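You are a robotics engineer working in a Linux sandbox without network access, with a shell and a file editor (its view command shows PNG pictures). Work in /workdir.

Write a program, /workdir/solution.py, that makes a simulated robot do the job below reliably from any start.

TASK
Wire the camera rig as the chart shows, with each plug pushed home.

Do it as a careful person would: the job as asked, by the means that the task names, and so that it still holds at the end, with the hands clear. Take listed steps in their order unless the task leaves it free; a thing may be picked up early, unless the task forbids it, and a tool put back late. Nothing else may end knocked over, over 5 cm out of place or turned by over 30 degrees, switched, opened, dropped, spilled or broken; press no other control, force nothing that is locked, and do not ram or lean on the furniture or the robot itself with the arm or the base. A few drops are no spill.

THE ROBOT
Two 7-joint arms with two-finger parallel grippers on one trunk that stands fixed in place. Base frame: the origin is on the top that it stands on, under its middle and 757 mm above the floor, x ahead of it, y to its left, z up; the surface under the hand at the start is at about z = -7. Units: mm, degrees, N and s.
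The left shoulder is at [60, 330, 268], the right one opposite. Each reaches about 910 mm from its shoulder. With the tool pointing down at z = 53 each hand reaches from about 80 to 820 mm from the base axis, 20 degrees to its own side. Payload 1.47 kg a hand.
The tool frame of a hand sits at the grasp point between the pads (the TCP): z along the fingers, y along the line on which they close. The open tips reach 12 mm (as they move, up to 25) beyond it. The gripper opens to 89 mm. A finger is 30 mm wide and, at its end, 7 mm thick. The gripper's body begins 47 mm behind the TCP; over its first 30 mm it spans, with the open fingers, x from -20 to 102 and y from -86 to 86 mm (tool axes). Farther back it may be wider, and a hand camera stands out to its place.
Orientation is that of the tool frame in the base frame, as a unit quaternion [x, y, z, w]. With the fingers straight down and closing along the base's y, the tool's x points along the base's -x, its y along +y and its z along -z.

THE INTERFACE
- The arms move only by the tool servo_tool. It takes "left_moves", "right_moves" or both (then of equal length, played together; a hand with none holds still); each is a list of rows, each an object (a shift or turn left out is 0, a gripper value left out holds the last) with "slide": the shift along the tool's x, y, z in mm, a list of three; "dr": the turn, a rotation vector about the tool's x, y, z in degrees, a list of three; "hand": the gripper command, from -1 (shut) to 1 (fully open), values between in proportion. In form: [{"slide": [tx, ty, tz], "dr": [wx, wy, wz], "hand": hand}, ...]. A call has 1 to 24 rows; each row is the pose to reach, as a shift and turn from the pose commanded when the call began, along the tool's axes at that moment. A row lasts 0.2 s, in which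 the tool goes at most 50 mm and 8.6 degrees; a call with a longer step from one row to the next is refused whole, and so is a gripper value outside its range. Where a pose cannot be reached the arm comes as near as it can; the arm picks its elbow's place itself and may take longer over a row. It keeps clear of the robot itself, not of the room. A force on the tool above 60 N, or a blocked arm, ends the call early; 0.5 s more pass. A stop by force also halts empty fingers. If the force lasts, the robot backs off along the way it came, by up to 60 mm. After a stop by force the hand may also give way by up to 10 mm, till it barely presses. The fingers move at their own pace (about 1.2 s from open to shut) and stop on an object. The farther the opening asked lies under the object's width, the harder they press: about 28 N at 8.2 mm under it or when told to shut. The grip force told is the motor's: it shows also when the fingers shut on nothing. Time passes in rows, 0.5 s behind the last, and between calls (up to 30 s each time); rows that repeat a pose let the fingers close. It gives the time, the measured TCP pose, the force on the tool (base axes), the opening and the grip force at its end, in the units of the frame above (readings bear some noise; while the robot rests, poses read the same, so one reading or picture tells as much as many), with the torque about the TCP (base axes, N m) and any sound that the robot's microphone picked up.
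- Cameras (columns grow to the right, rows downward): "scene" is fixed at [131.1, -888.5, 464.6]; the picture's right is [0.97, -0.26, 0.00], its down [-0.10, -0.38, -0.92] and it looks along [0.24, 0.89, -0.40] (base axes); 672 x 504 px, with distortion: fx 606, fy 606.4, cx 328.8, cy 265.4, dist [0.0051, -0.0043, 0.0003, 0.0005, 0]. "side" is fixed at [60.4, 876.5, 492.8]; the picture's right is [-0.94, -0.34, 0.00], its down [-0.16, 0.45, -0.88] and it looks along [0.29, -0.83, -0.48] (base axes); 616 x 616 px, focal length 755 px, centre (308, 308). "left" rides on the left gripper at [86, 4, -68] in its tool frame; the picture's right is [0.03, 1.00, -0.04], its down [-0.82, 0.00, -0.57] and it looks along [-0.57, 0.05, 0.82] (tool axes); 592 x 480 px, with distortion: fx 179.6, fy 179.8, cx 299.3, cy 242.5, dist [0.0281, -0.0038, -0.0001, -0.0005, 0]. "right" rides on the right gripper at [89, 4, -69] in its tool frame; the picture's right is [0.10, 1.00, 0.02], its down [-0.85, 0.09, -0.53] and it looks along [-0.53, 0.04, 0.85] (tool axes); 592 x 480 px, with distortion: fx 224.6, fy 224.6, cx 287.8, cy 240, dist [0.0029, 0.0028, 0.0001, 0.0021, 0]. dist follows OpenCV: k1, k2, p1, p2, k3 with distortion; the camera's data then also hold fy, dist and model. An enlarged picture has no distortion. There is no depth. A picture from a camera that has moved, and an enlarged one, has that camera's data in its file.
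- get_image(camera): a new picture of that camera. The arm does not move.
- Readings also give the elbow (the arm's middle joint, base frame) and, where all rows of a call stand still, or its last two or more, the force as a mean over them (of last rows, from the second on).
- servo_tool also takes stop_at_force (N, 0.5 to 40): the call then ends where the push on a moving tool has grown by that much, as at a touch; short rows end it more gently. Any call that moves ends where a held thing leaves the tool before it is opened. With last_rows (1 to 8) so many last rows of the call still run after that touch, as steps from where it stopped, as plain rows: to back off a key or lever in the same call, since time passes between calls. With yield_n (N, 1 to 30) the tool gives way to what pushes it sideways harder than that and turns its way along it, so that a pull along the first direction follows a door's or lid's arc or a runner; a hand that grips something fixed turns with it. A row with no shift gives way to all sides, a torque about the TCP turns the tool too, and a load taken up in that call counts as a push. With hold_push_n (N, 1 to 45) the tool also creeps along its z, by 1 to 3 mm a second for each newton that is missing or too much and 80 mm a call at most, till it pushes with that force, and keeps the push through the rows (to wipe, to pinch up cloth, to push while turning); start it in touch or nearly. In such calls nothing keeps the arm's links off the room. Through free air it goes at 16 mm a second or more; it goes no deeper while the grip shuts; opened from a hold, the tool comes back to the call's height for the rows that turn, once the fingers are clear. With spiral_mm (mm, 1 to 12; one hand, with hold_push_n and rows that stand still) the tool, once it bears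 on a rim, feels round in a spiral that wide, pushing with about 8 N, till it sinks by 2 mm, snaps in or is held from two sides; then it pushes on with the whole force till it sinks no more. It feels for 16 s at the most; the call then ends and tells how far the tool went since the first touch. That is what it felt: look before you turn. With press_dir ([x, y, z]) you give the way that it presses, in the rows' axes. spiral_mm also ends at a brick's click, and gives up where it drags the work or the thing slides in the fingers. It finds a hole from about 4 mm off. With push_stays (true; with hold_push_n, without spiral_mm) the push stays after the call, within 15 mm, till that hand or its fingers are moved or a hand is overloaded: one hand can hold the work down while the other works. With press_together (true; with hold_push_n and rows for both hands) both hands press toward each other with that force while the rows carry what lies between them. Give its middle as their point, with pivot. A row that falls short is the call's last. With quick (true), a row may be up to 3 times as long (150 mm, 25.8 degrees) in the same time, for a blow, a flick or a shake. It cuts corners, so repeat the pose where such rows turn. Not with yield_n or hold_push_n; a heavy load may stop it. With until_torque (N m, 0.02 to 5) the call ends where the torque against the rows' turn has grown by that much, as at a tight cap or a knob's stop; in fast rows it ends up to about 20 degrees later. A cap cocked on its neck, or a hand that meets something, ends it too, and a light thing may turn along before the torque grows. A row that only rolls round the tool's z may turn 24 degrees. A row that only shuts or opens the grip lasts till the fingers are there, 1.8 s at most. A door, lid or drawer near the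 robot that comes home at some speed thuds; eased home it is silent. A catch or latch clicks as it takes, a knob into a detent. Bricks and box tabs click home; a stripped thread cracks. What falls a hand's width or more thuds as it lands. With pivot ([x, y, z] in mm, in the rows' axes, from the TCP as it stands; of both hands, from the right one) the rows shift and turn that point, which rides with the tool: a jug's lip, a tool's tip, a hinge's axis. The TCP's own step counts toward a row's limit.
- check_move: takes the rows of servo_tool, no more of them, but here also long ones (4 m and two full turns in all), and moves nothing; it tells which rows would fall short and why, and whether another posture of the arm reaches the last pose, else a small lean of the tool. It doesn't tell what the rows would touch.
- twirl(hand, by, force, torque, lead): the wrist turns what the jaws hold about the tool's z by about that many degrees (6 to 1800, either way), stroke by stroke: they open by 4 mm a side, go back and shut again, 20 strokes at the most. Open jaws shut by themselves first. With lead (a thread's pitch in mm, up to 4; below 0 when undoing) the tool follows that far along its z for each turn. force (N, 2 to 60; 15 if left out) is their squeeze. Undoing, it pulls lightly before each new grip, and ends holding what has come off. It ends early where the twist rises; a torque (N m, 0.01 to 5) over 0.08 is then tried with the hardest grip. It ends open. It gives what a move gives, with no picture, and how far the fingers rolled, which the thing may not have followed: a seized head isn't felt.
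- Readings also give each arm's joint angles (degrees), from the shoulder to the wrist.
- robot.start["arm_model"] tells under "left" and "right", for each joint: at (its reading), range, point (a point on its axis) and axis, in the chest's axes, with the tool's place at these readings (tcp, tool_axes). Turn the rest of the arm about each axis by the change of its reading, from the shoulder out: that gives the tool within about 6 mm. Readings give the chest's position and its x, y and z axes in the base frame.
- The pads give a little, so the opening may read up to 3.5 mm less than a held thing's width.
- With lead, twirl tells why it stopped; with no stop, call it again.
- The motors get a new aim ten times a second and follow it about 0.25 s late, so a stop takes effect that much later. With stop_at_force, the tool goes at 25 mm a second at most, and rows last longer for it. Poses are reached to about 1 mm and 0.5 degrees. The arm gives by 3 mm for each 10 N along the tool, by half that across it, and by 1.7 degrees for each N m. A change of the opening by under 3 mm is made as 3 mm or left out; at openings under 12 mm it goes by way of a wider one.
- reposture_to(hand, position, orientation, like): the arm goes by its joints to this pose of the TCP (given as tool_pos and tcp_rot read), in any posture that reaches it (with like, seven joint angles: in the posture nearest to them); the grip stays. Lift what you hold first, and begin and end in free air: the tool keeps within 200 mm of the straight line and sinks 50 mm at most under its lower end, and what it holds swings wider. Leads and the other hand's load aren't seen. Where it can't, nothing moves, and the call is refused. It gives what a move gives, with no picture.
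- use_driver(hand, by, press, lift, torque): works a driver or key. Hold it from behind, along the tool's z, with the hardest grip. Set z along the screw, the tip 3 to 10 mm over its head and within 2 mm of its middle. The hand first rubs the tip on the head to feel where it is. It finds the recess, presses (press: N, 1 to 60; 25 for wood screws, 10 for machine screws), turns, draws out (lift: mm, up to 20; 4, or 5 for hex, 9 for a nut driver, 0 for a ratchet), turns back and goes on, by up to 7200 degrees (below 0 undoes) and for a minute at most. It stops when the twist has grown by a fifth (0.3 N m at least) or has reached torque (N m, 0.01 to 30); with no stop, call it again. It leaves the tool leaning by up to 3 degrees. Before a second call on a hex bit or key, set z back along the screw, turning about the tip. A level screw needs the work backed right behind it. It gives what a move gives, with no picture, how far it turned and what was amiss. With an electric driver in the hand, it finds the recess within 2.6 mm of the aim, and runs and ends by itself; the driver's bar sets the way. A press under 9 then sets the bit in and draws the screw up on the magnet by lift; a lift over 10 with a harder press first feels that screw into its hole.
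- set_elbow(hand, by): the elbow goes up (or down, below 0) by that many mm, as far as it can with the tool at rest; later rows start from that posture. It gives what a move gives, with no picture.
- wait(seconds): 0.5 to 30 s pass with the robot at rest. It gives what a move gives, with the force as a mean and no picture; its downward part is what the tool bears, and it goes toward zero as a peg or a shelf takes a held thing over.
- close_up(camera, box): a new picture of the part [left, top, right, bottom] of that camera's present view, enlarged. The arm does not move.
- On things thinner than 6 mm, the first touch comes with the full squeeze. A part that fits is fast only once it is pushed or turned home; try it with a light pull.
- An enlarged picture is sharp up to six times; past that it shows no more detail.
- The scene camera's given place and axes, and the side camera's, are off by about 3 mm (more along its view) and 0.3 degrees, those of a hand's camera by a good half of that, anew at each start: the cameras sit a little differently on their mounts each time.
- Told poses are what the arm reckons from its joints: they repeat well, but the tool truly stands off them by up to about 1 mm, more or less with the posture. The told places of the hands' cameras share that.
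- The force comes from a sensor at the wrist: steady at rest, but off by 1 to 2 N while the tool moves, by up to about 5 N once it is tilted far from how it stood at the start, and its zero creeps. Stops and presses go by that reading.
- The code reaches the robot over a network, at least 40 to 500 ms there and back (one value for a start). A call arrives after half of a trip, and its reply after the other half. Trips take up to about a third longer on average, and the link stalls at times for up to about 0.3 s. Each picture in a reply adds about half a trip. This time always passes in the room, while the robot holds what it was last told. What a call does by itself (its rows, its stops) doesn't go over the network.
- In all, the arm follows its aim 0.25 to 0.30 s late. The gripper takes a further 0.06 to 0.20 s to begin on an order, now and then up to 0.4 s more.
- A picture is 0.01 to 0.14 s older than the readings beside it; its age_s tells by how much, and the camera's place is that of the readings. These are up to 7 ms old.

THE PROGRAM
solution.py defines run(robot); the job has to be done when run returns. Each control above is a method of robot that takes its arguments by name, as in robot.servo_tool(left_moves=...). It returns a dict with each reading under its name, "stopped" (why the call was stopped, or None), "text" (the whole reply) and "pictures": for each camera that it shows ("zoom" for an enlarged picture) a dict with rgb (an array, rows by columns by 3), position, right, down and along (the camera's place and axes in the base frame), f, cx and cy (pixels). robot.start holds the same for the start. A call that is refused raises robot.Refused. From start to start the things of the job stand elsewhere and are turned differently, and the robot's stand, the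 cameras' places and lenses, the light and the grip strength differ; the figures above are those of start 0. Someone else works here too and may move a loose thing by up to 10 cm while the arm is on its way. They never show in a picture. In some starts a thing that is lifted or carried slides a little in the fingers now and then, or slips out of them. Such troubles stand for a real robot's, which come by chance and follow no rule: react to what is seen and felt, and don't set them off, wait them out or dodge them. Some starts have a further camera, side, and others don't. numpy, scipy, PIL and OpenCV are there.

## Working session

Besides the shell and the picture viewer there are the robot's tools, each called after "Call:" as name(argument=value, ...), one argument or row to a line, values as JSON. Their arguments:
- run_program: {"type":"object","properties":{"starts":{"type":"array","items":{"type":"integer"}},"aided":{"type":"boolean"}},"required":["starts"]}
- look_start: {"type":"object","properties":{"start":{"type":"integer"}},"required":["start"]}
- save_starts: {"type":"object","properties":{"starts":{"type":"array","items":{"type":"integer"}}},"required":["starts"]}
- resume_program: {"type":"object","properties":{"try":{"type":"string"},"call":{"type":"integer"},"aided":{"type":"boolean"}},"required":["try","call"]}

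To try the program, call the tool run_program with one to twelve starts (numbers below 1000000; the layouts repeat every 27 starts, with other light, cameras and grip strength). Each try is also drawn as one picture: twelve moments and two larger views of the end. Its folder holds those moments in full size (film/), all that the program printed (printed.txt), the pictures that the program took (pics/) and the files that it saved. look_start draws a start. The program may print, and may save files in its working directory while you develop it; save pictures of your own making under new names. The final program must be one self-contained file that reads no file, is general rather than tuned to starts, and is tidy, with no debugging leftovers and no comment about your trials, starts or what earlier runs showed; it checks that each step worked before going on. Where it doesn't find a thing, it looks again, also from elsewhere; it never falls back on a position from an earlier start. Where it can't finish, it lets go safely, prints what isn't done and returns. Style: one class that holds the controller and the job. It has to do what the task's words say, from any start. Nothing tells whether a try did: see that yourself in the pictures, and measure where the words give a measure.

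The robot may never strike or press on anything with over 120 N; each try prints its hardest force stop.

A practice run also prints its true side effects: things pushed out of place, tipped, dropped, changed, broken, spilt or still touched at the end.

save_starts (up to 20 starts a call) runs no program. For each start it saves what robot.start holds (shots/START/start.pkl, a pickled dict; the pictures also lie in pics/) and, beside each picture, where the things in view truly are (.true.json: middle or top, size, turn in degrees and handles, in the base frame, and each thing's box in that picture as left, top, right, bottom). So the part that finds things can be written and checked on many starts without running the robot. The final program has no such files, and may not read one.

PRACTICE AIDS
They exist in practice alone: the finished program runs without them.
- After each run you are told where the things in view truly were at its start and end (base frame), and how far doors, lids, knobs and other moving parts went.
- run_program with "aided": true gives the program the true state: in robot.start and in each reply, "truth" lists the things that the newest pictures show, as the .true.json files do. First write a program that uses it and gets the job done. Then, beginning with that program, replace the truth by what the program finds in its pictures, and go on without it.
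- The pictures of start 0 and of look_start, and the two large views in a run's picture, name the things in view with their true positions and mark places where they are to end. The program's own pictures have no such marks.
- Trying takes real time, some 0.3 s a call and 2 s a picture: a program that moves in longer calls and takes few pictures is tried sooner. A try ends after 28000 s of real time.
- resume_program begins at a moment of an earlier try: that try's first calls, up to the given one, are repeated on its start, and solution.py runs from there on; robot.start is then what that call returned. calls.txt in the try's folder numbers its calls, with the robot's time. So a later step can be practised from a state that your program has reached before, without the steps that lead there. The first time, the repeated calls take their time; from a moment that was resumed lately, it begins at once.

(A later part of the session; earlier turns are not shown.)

View /workdir/tmp/a.png

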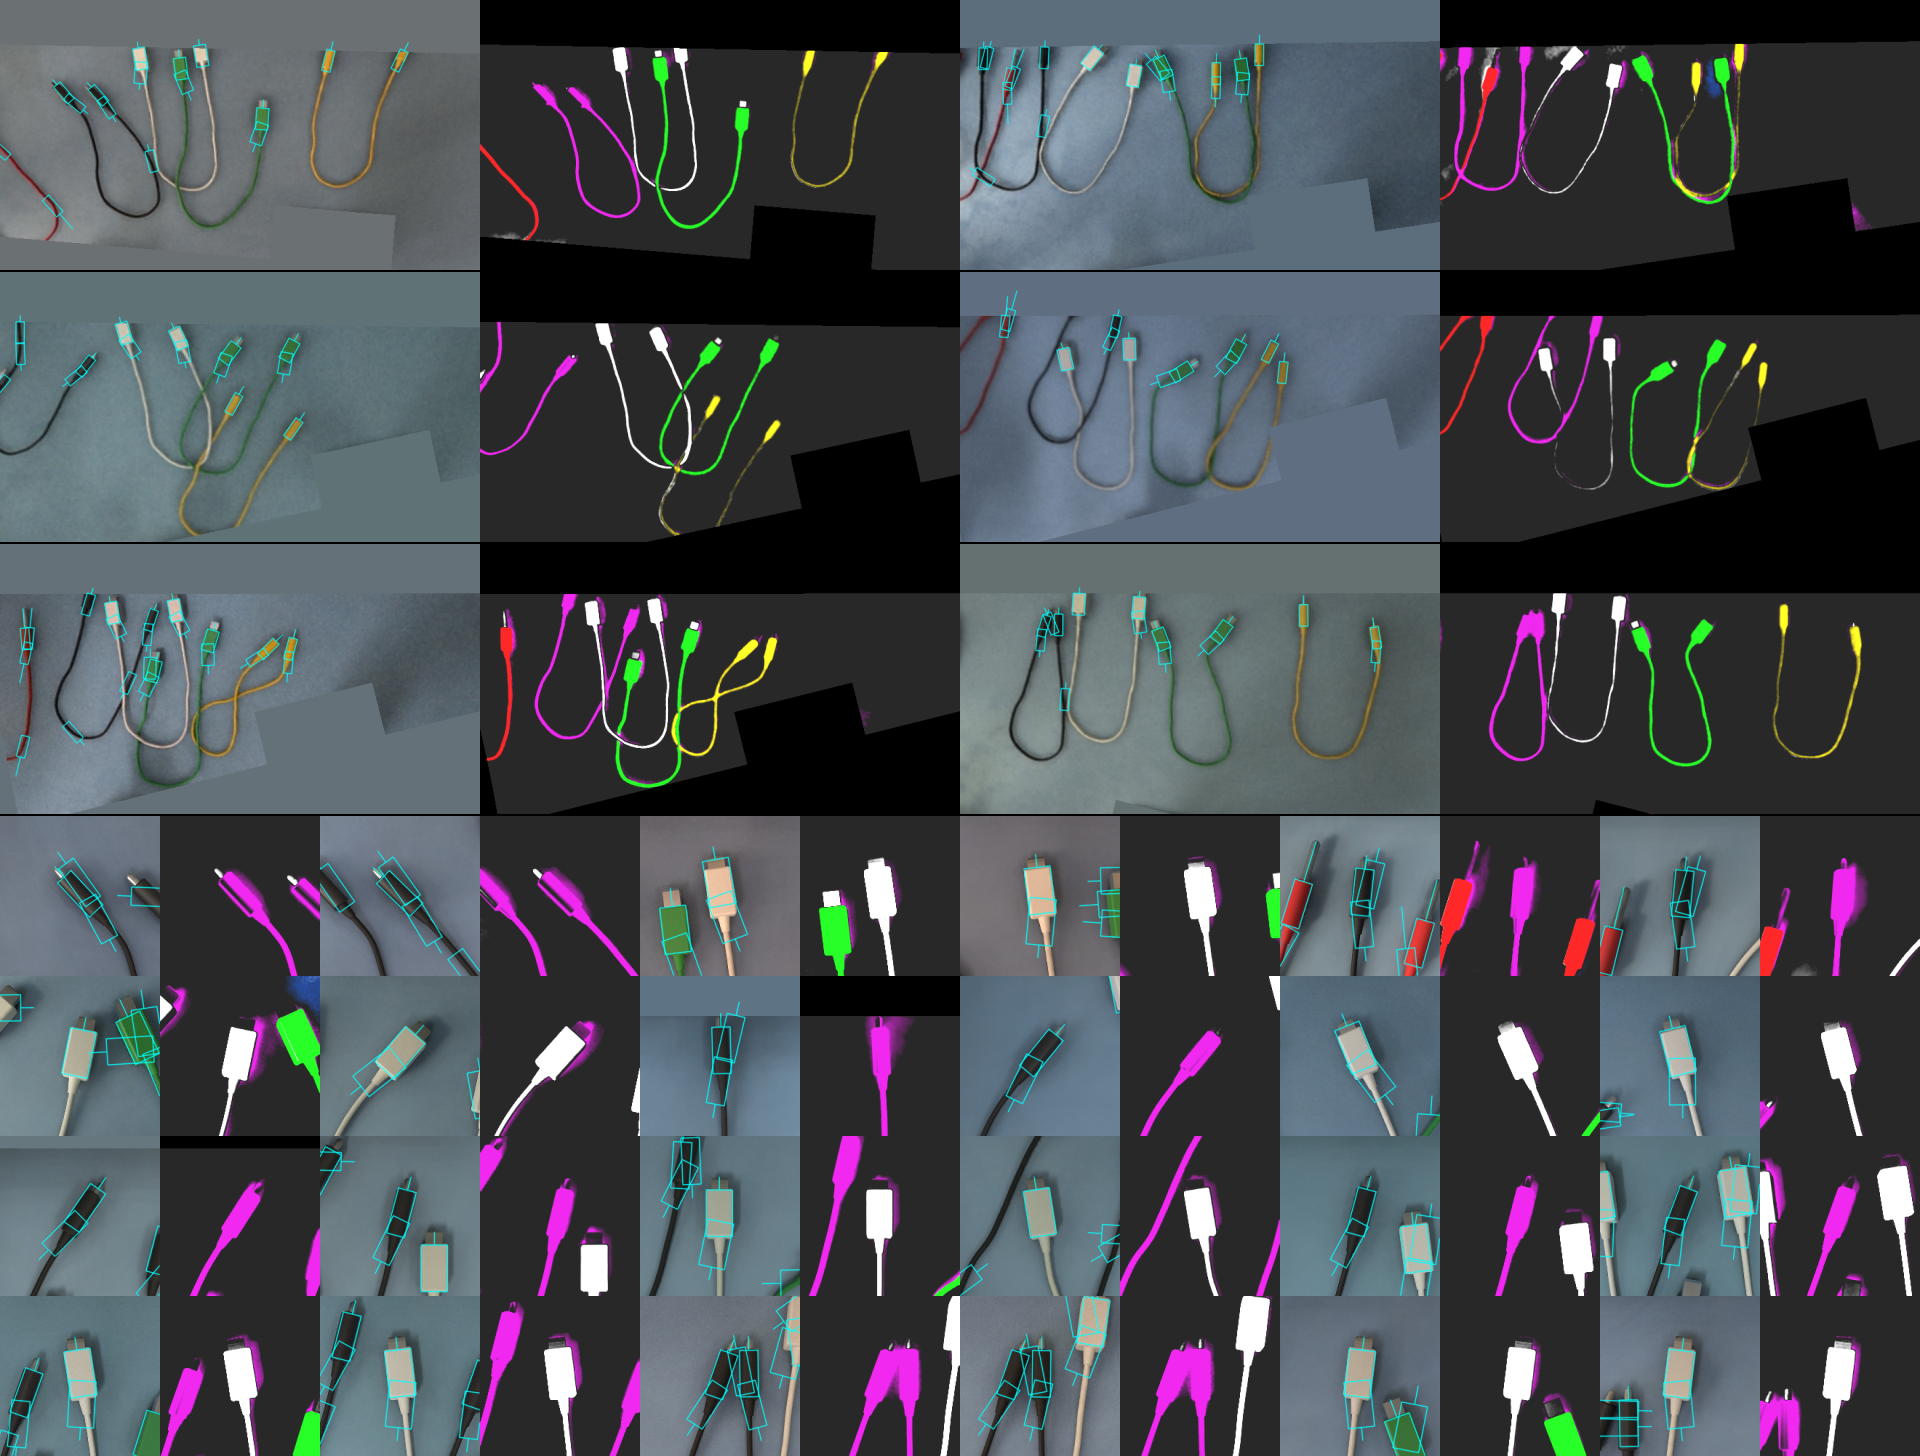

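```bash
cd /workdir && ls && ls src tmp runs && cat src/a_vision.py
```

```text
pics
runs
shots
solution.py
src
start0
tmp
runs:
003_start0
004_start0
004_start1
004_start2
004_start3
004_start4
004_start6
005_start0
006_start0

src:
a_vision.py

tmp:
a.png
b.png
base.py
dev.py
io_.py
m1.png
m2.png
m3.png
mont.py
sheet.py
t1.py
t10.py
t2.py
t3.py
t4.py
t5.py
t6.py
t7.py
t8.py
t9.py
truth.py
"""Wires the camera rig: six leads, each from its device to its socket on the controller.

The hand cameras find the rig, its sockets and the loose plugs. Each plug is taken from above,
measured in the fingers, felt into its socket and pushed till it snaps; then it is looked at.
Lengths are in mm, angles in degrees and forces in N. The rig's frame has its origin on the mat
under the middle of the controller's face, x into the rig and y to the left.
"""

from types import SimpleNamespace as Record

import cv2
import numpy as np
from scipy import ndimage
from scipy.optimize import least_squares
from scipy.spatial.transform import Rotation

# The robot.
HANDS = ("left", "right")
SIDE = {"left": 1, "right": -1}
OTHER = {"left": "right", "right": "left"}
SHOULDER = {"left": np.array([60.0, 330.0]), "right": np.array([60.0, -330.0])}
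FINGERS_DOWN = np.diag([-1.0, 1.0, -1.0])
FULL_OPENING = 89.0
TIP_REACH = 25.0
FINGER_WIDTH, FINGER_THICKNESS = 31.0, 7.0
UP = np.array([0.0, 0.0, 1.0])

# The parts at their nominal size; all of them share one scale, which is measured.
BODY_LENGTH, BOOT_LENGTH, BODY_HEIGHT, CORD = 32.0, 10.3, 12.5, 4.0
JACK = Record(round=True, width=12.6, pin=29.2, hole=(7.1, 7.1))
USB = Record(round=False, width=18.0, pin=9.0, hole=(12.75, 5.25))
BARREL = Record(round=True, width=12.6, pin=9.5, hole=(6.25, 6.25))
NETWORK = Record(round=False, width=18.0, pin=13.0, hole=(12.45, 8.75))
SMALL_JACK = Record(round=True, width=12.6, pin=13.5, hole=(4.25, 4.25))
PLUGS = {"red": JACK, "blue": USB, "black": BARREL, "green": NETWORK, "white": USB, "yellow": SMALL_JACK}

# The rig from left to right, which is the chart from top to bottom.
SOCKET_KINDS = (JACK, USB, BARREL, NETWORK, USB, SMALL_JACK)
DEVICE_NAMES = ("STOP BUTTON", "CAMERA A", "POWER", "NETWORK", "CAMERA B", "LOAD CELL")
PORT_NAMES = ("STOP", "USB 1", "DC IN", "LAN", "USB 2", "FORCE")
DEVICE_PLACES = np.array([390.0, 295.0, 200.0, -200.0, -295.0, -390.0])
PORT_PLACES = np.array([105.0, 63.0, 21.0, -21.0, -63.0, -105.0])
SOCKET_HEIGHT = 33.0


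# ---------------------------------------------------------------------------------- geometry

def turn(yaw, pitch=0.0):
    """Axes with x toward the heading yaw, nose up by pitch."""
    return Rotation.from_euler("ZY", [yaw, -pitch], degrees=True).as_matrix()


def attitude(yaw, pitch=0.0):
    """Tool axes with the fingers down and the camera behind them, looking toward yaw."""
    return turn(yaw, pitch) @ FINGERS_DOWN


def heading(vector):
    return float(np.degrees(np.arctan2(vector[1], vector[0])))


def wrap(angle, middle=0.0):
    return (angle - middle + 180.0) % 360.0 - 180.0 + middle


def ramp(value, zero, one):
    return np.clip((value - zero) / (one - zero), 0.0, 1.0)


def lattice(*axes):
    """Every combination of the values given for each axis, as rows."""
    return np.stack(np.meshgrid(*axes, indexing="ij"), -1).reshape(-1, len(axes)).astype(float)


def span(reach, step):
    return np.arange(-reach, reach + step / 2, step)


def intersect(rays):
    """The point nearest to rays that are given as (origin, point on the ray)."""
    matrix, vector = np.zeros((3, 3)), np.zeros(3)
    for origin, point in rays:
        way = (point - origin) / np.linalg.norm(point - origin)
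        across = np.eye(3) - np.outer(way, way)
        matrix += across
        vector += across @ origin
    return np.linalg.solve(matrix, vector)


# ----------------------------------------------------------------------------------- cameras

def make_view(picture, tcp, tool):
    """A hand camera's picture with its lens, its pose and the tool's pose."""
    return Record(
        rgb=np.asarray(picture["rgb"]),
        position=np.array(picture["position"], float),
        axes=np.array([picture["right"], picture["down"], picture["along"]], float),
        focal=np.array([picture["f"], picture.get("fy", picture["f"])], float),
        centre=np.array([picture["cx"], picture["cy"]], float),
        dist=np.array(picture.get("dist", np.zeros(5)), float),
        tcp=tcp,
        tool=tool,
    )


def remount(view, error):
    """The view with its camera shifted and turned by six numbers in the tool's axes."""
    fixed = Record(**vars(view))
    fixed.position = view.position + view.tool @ error[:3]
    fixed.axes = view.axes @ Rotation.from_rotvec(view.tool @ error[3:], degrees=True).as_matrix().T
    return fixed


def project(view, points):
    local = (np.asarray(points, float) - view.position) @ view.axes.T
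    flat = np.clip(local[..., :2] / np.maximum(local[..., 2:], 1e-3), -2.2, 2.2)
    if view.dist.any():
        k1, k2, p1, p2, k3 = view.dist
        x, y = flat[..., 0], flat[..., 1]
        r = np.minimum(x * x + y * y, 5.0)
        gain = 1 + r * (k1 + r * (k2 + r * k3))
        flat = np.stack([x * gain + 2 * p1 * x * y + p2 * (r + 2 * x * x),
                         y * gain + p1 * (r + 2 * y * y) + 2 * p2 * x * y], -1)
    return flat * view.focal + view.centre


def read(image, pixels):
    """The values of a one-channel image at (column, row) positions."""
    return ndimage.map_coordinates(image, [pixels[..., 1], pixels[..., 0]], order=1, mode="nearest")


def rectify(view, points):
    """The colours at a grid of points, and which of the points show above the finger tips."""
    pixels = project(view, points).astype(np.float32)
    height, width = view.rgb.shape[:2]
    seen = np.all((pixels > 1) & (pixels < [width - 2, height - 2]), axis=-1)
    rays = (points - view.position) @ view.tool
    eye = (view.position - view.tcp) @ view.tool
    seen &= rays[..., 0] * (TIP_REACH + 2 - eye[2]) > (FINGER_WIDTH / 2 + 2 - eye[0]) * rays[..., 2]
    return cv2.remap(view.rgb.astype(np.float32), pixels[..., 0], pixels[..., 1], cv2.INTER_LINEAR), seen


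def mount_error(view, opening):
    """How far the camera is off its given pose, from the open fingers' outline; None if unclear."""
    edges = []
    for side in (-1, 1):
        pad = side * opening / 2
        edges += [([15.0, pad + side * 7.1, z], [0, side, 0], [0, 0, 1]) for z in np.linspace(-3, 7, 8)]
        edges += [([15.0, pad + side * y, 9.66], [0, 0, 1], [0, 1, 0]) for y in np.linspace(3.6, 6, 5)]
        edges += [([x, pad, 10.65], [0, -side, 0], [1, 0, 0]) for x in np.linspace(-9, 9, 10)]
        edges += [([-15.47, pad, z], [0, -side, 0], [0, 0, 1]) for z in np.linspace(-14, 4, 8)]
    points, outward, along = (np.array(part, float) @ view.tool.T for part in zip(*edges))
    points += view.tcp
    light = cv2.GaussianBlur(view.rgb.astype(np.float32).mean(-1) + 20, (0, 0), 0.7)

    shifts = lattice(*[span(6.75, 0.75)] * 3)
    moved = points - (shifts @ view.tool.T)[:, None]
    ratio = read(light, project(view, moved + 0.8 * outward)) / read(light, project(view, moved - 0.8 * outward))
    error = np.r_[shifts[np.minimum(np.log(ratio), 0.7).mean(1).argmax()], 0, 0, 0]

    def misfit(trial, found, normal):
        off = ((project(remount(view, trial), points) - found) * normal).sum(1)
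        return np.r_[off / 0.4, trial[:3] / 2.0, trial[3:] / 0.2]

    for reach in (1.5, 0.8):
        fixed, steps = remount(view, error), span(reach, 0.05)
        profiles = read(light, project(fixed, points[:, None] + steps[:, None] * outward[:, None]))
        slope = ndimage.gaussian_filter1d(profiles, 3, axis=1, order=1, mode="nearest")
        found = project(fixed, points + steps[slope.argmax(1), None] * outward)
        normal = (project(fixed, points + along) - project(fixed, points))[:, ::-1] * [1, -1]
        normal /= np.linalg.norm(normal, axis=1, keepdims=True)
        fit = least_squares(misfit, error, loss="soft_l1", args=(found, normal))
        error = fit.x
    return error if np.percentile(np.abs(fit.fun[:-6]), 70) < 1.5 else None


# ------------------------------------------------------------------------------------ the rig

def rough_rig(views):
    """Finds the dark controller between two pale devices from above: (score, face's middle, yaw)."""
    step, best = 3.0, (-np.inf, None, None)
    ahead, left = np.meshgrid(np.arange(270, 750, step), np.arange(-620, 620, step), indexing="ij")

    def patch(image, depth, offset, half_depth, half_width):
        mean = cv2.blur(image, (int(2 * half_width / step) | 1, int(2 * half_depth / step) | 1))
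        return np.roll(mean, (-round(depth / step), -round(offset / step)), (0, 1))

    for yaw in span(24, 1.0):
        points = np.stack([ahead, left, np.full_like(ahead, 63.0)], -1) @ turn(yaw).T
        total, count = np.zeros(ahead.shape, np.float32), np.zeros(ahead.shape, np.float32)
        for view in views:
            colours, seen = rectify(view, points)
            light = np.log(colours.mean(-1) + 5)
            total += (light - np.median(light[seen])) * seen
            count += seen
        light = total / np.maximum(count, 1)
        score = 0.3 * (patch(light, -35, 0, 10, 130) + patch(light, 85, 0, 10, 130)) - patch(light, 33, 0, 33, 128)
        for place in DEVICE_PLACES[2:4]:
            score += 0.3 * patch(light, 35, place, 35, 37) - 0.1 * patch(light, 85, place, 10, 37)
        score, points = score[15:-35, 90:-90], points[15:-35, 90:-90]
        at = np.unravel_index(score.argmax(), score.shape)
        if score[at] > best[0]:
            best = (float(score[at]), points[at] * [1, 1, 0], float(yaw))
    return best


def socket_match(view, middle, axes, kind, dark_face, reach, step):
    """How well a socket's hole and rim match at each place on the face within reach (across, up)."""
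    margin = [int((size / 2 + 3.6) / step) for size in kind.hole]
    y, z = np.meshgrid(*[np.arange(-n, n + 1) * step for n in margin])
    if kind.round:
        outside = np.hypot(y, z) - kind.hole[0] / 2
    else:
        outside = np.maximum(np.abs(y) - kind.hole[0] / 2, np.abs(z) - kind.hole[1] / 2)
    rim, face = (0.5 + 0.5 * np.tanh((outside - edge) / 0.35) for edge in (0.0, 0.7))
    y, z = np.meshgrid(*[np.arange(-n - round(r / step), n + round(r / step) + 1) * step
                         for n, r in zip(margin, reach)])
    colours, _ = rectify(view, middle + np.stack([0 * y, y, z], -1) @ axes.T)
    image, pattern = (colours.mean(-1), rim - 0.85 * face) if dark_face else (colours.max(-1), rim + 0.15 * face)
    return cv2.matchTemplate(image, pattern.astype(np.float32), cv2.TM_CCOEFF_NORMED)


def find_socket(view, guess, axes, kind, dark_face, reach):
    """The socket's middle on the face through guess, and how well it matches. axes bear the scale."""
    step = 0.1 if reach < 5 else 0.2
    match = socket_match(view, guess, axes, kind, dark_face, (reach, reach), step)
    row, column = np.unravel_index(match.argmax(), match.shape)
    offset = np.array([0, column - match.shape[1] // 2, row - match.shape[0] // 2]) * step
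    return guess + axes @ offset, float(match.max())


def find_port_row(view, middle, axes):
    """Rough places of the controller's six sockets on a face that is only roughly known."""
    step = 0.4
    matches = [cv2.dilate(socket_match(view, middle, axes, kind, True, (160, 36), step), np.ones((5, 5)))
               for kind in SOCKET_KINDS]
    best, places = -np.inf, None
    for stretch, slant in lattice(1 + span(0.14, 0.01), span(0.05, 0.01)):
        offsets = np.outer(PORT_PLACES, [0, stretch, slant])
        total = sum(np.roll(match, (-round(z / step), -round(y / step)), (0, 1))
                    for match, (_, y, z) in zip(matches, offsets))
        if total.max() > best:
            best = total.max()
            row, column = np.unravel_index(total.argmax(), total.shape)
            places = offsets + np.array([0, column - total.shape[1] // 2, row - total.shape[0] // 2]) * step
    return middle + places @ axes.T


def fit_ports(views, origin, yaw):
    """Triangulates the controller's sockets: their places, the rig's yaw and scale; None if unclear."""
    scale = 1.0
    guesses = [find_port_row(view, origin + SOCKET_HEIGHT * UP, turn(yaw)) for view in views]
    for _ in range(3):
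        found = [[find_socket(view, place, turn(yaw) * scale, kind, True, 3.0)
                  for place, kind in zip(places, SOCKET_KINDS)] for view, places in zip(views, guesses)]
        points = np.array([intersect([(view.position, row[k][0]) for view, row in zip(views, found)])
                           for k in range(len(SOCKET_KINDS))])
        middle = points.mean(0)
        line = PORT_PLACES @ (points - middle) / (PORT_PLACES @ PORT_PLACES)
        scale, yaw = float(np.linalg.norm(line)), heading(line) - 90.0
        guesses = [middle + np.outer(PORT_PLACES, line)] * len(views)
    quality = np.median([match for row in found for _, match in row])
    if quality < 0.6 or np.abs(points - guesses[0]).max() > 1.0 or abs(scale - 1) > 0.1:
        return None
    return Record(places=guesses[0], yaw=yaw, scale=scale)


def fit_device_socket(views, guess, axes, kind):
    """Triangulates a device's socket near guess; None if unclear."""
    found = [find_socket(view, guess, axes, kind, False, 8.0) for view in views]
    place = intersect([(view.position, point) for view, (point, _) in zip(views, found)])
    return place if min(match for _, match in found) > 0.45 and np.linalg.norm(place - guess) < 7 else None


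# ---------------------------------------------------------------------------------- the leads

def tints(rgb, mat):
    """For each lead, a number that is about 0 for the mat's colour and about 1 for the lead's."""
    r, g, b = np.moveaxis(np.log((rgb + 8.0) / (mat + 8.0)), -1, 0)
    light = (r + g + b) / 3
    return {
        "red": (r - g - 0.55 * np.maximum(g - b, 0)) / 0.85,
        "yellow": (np.minimum(r, g) - b - 0.5 * np.abs(r - g)) / 0.9,
        "green": (g - np.maximum(r, b)) / 0.36,
        "blue": (b - (r + g) / 2) / 0.48,
        "white": (light + 0.6 * np.minimum(r - b, 0.35) - 1.5 * np.maximum(r - b - 0.6, 0)) / 0.56,
        "black": (-np.maximum(np.maximum(r, g), b) + 0.7 * np.clip(r - b, -0.3, 0.25)
                  - 1.5 * np.maximum(np.maximum(np.abs(r - g - 0.15), np.abs(g - b - 0.12)) - 0.25, 0)) / 0.95,
    }


def make_plan(view, origin, yaw, depth, across, step, is_mat):
    """A view from straight above of the level through origin, with each lead's share of each cell."""
    x, y = np.meshgrid(np.arange(*depth, step), np.arange(*across, step))
    axes = turn(yaw)
    points = origin + np.stack([x, y, 0 * x], -1) @ axes.T
    colours, seen = rectify(view, points)
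    seen &= is_mat(points)
    if seen.any():
        colours[~seen] = np.median(colours[seen], axis=0)
    small = cv2.resize(colours, None, fx=step / 3, fy=step / 3, interpolation=cv2.INTER_AREA)
    small = cv2.medianBlur(np.pad(small, ((15, 15), (15, 15), (0, 0)), "reflect").astype(np.uint8), 31)
    mat = cv2.resize(cv2.blur(small.astype(np.float32), (5, 5))[15:-15, 15:-15], x.shape[::-1])
    shares = {name: (ramp(tint, 0.3, 0.7) * seen).astype(np.float32)
              for name, tint in tints(cv2.GaussianBlur(colours, (0, 0), 0.6), mat).items()}
    return Record(corner=points[0, 0], axes=axes, step=step, points=points, seen=seen, shares=shares, rgb=colours)


def cells(plan, points):
    """(column, row) in a plan of points in the base frame."""
    return (points[..., :2] - plan.corner[:2]) @ plan.axes[:2, :2] / plan.step


def placed(poses, outline):
    """The points of an outline (ahead, left) at each of the poses (x, y, heading)."""
    angle = np.radians(poses[:, 2:3])
    cos, sin = np.cos(angle), np.sin(angle)
    return np.stack([poses[:, 0:1] + cos * outline[:, 0] - sin * outline[:, 1],
                     poses[:, 1:2] + sin * outline[:, 0] + cos * outline[:, 1]], -1)


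def plug_pattern(kind, scale):
    """Points round a plug's middle, and weights that add up to about 1.3 where it lies."""
    half, side = BODY_LENGTH / 2, kind.width / 2
    parts = [
        (lattice(np.linspace(1 - half, half - 1, 11), np.linspace(0.9 - side, side - 0.9, 5)), 1.0),
        (lattice(-half - np.arange(2, 17, 2), [-1, 1]), 0.35),
        (lattice(np.linspace(2 - half, half - 2, 8), [-side - 1.3, side + 1.3]), -0.3),
        (lattice([-half - 2, -half - 6], [-side + 0.3, side - 0.3]), -0.15),
        (lattice([half + 1.5, half + 3.5, half + 7], [-4, -1.3, 1.3, 4]), -0.4),
    ]
    weights = np.concatenate([np.full(len(points), weight / len(points)) for points, weight in parts])
    return np.concatenate([points for points, _ in parts]) * scale, weights


def find_plugs(plan, colour, scale):
    """The plugs of that colour in a plan, best first, each with its body's middle and its heading."""
    share = plan.shares[colour]
    outline, weights = plug_pattern(PLUGS[colour], scale)

    def scores(poses):
        return read(share, cells(plan, placed(poses, outline))) @ weights

    stride = max(1, round(2.0 / plan.step))
    bulk = cv2.GaussianBlur(share, (0, 0), 5.0 / plan.step)[::stride, ::stride]
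    seeds = plan.points[::stride, ::stride][bulk > 0.38][:, :2]
    if not len(seeds):
        return []
    angles = np.arange(0.0, 360.0, 10.0)
    table = np.array([scores(np.c_[seeds, np.full(len(seeds), angle)]) for angle in angles])
    rough, angles, plugs = table.max(0), angles[table.argmax(0)], []
    while rough.max() > 0.55 and len(plugs) < 5:
        pose = np.r_[seeds[rough.argmax()], angles[rough.argmax()]]
        for step in (1.0, 0.5, 0.25):
            trials = pose + lattice(span(2 * step, step), span(2 * step, step), span(6 * step, 2 * step))
            fits = scores(trials)
            pose = trials[fits > fits.max() - 0.004].mean(0)
        rough[np.linalg.norm(seeds - seeds[rough.argmax()], axis=1) < 4] = 0
        local = (seeds - pose[:2]) @ turn(pose[2])[:2, :2]
        rough[(np.abs(local[:, 0]) < 24) & (np.abs(local[:, 1]) < PLUGS[colour].width / 2 + 2)] = 0
        plugs.append(Record(colour=colour, middle=np.r_[pose[:2], plan.corner[2]], yaw=wrap(pose[2]),
                            score=float(fits.max())))
    return sorted((plug for plug in plugs if plug.score > 0.7), key=lambda plug: -plug.score)
```

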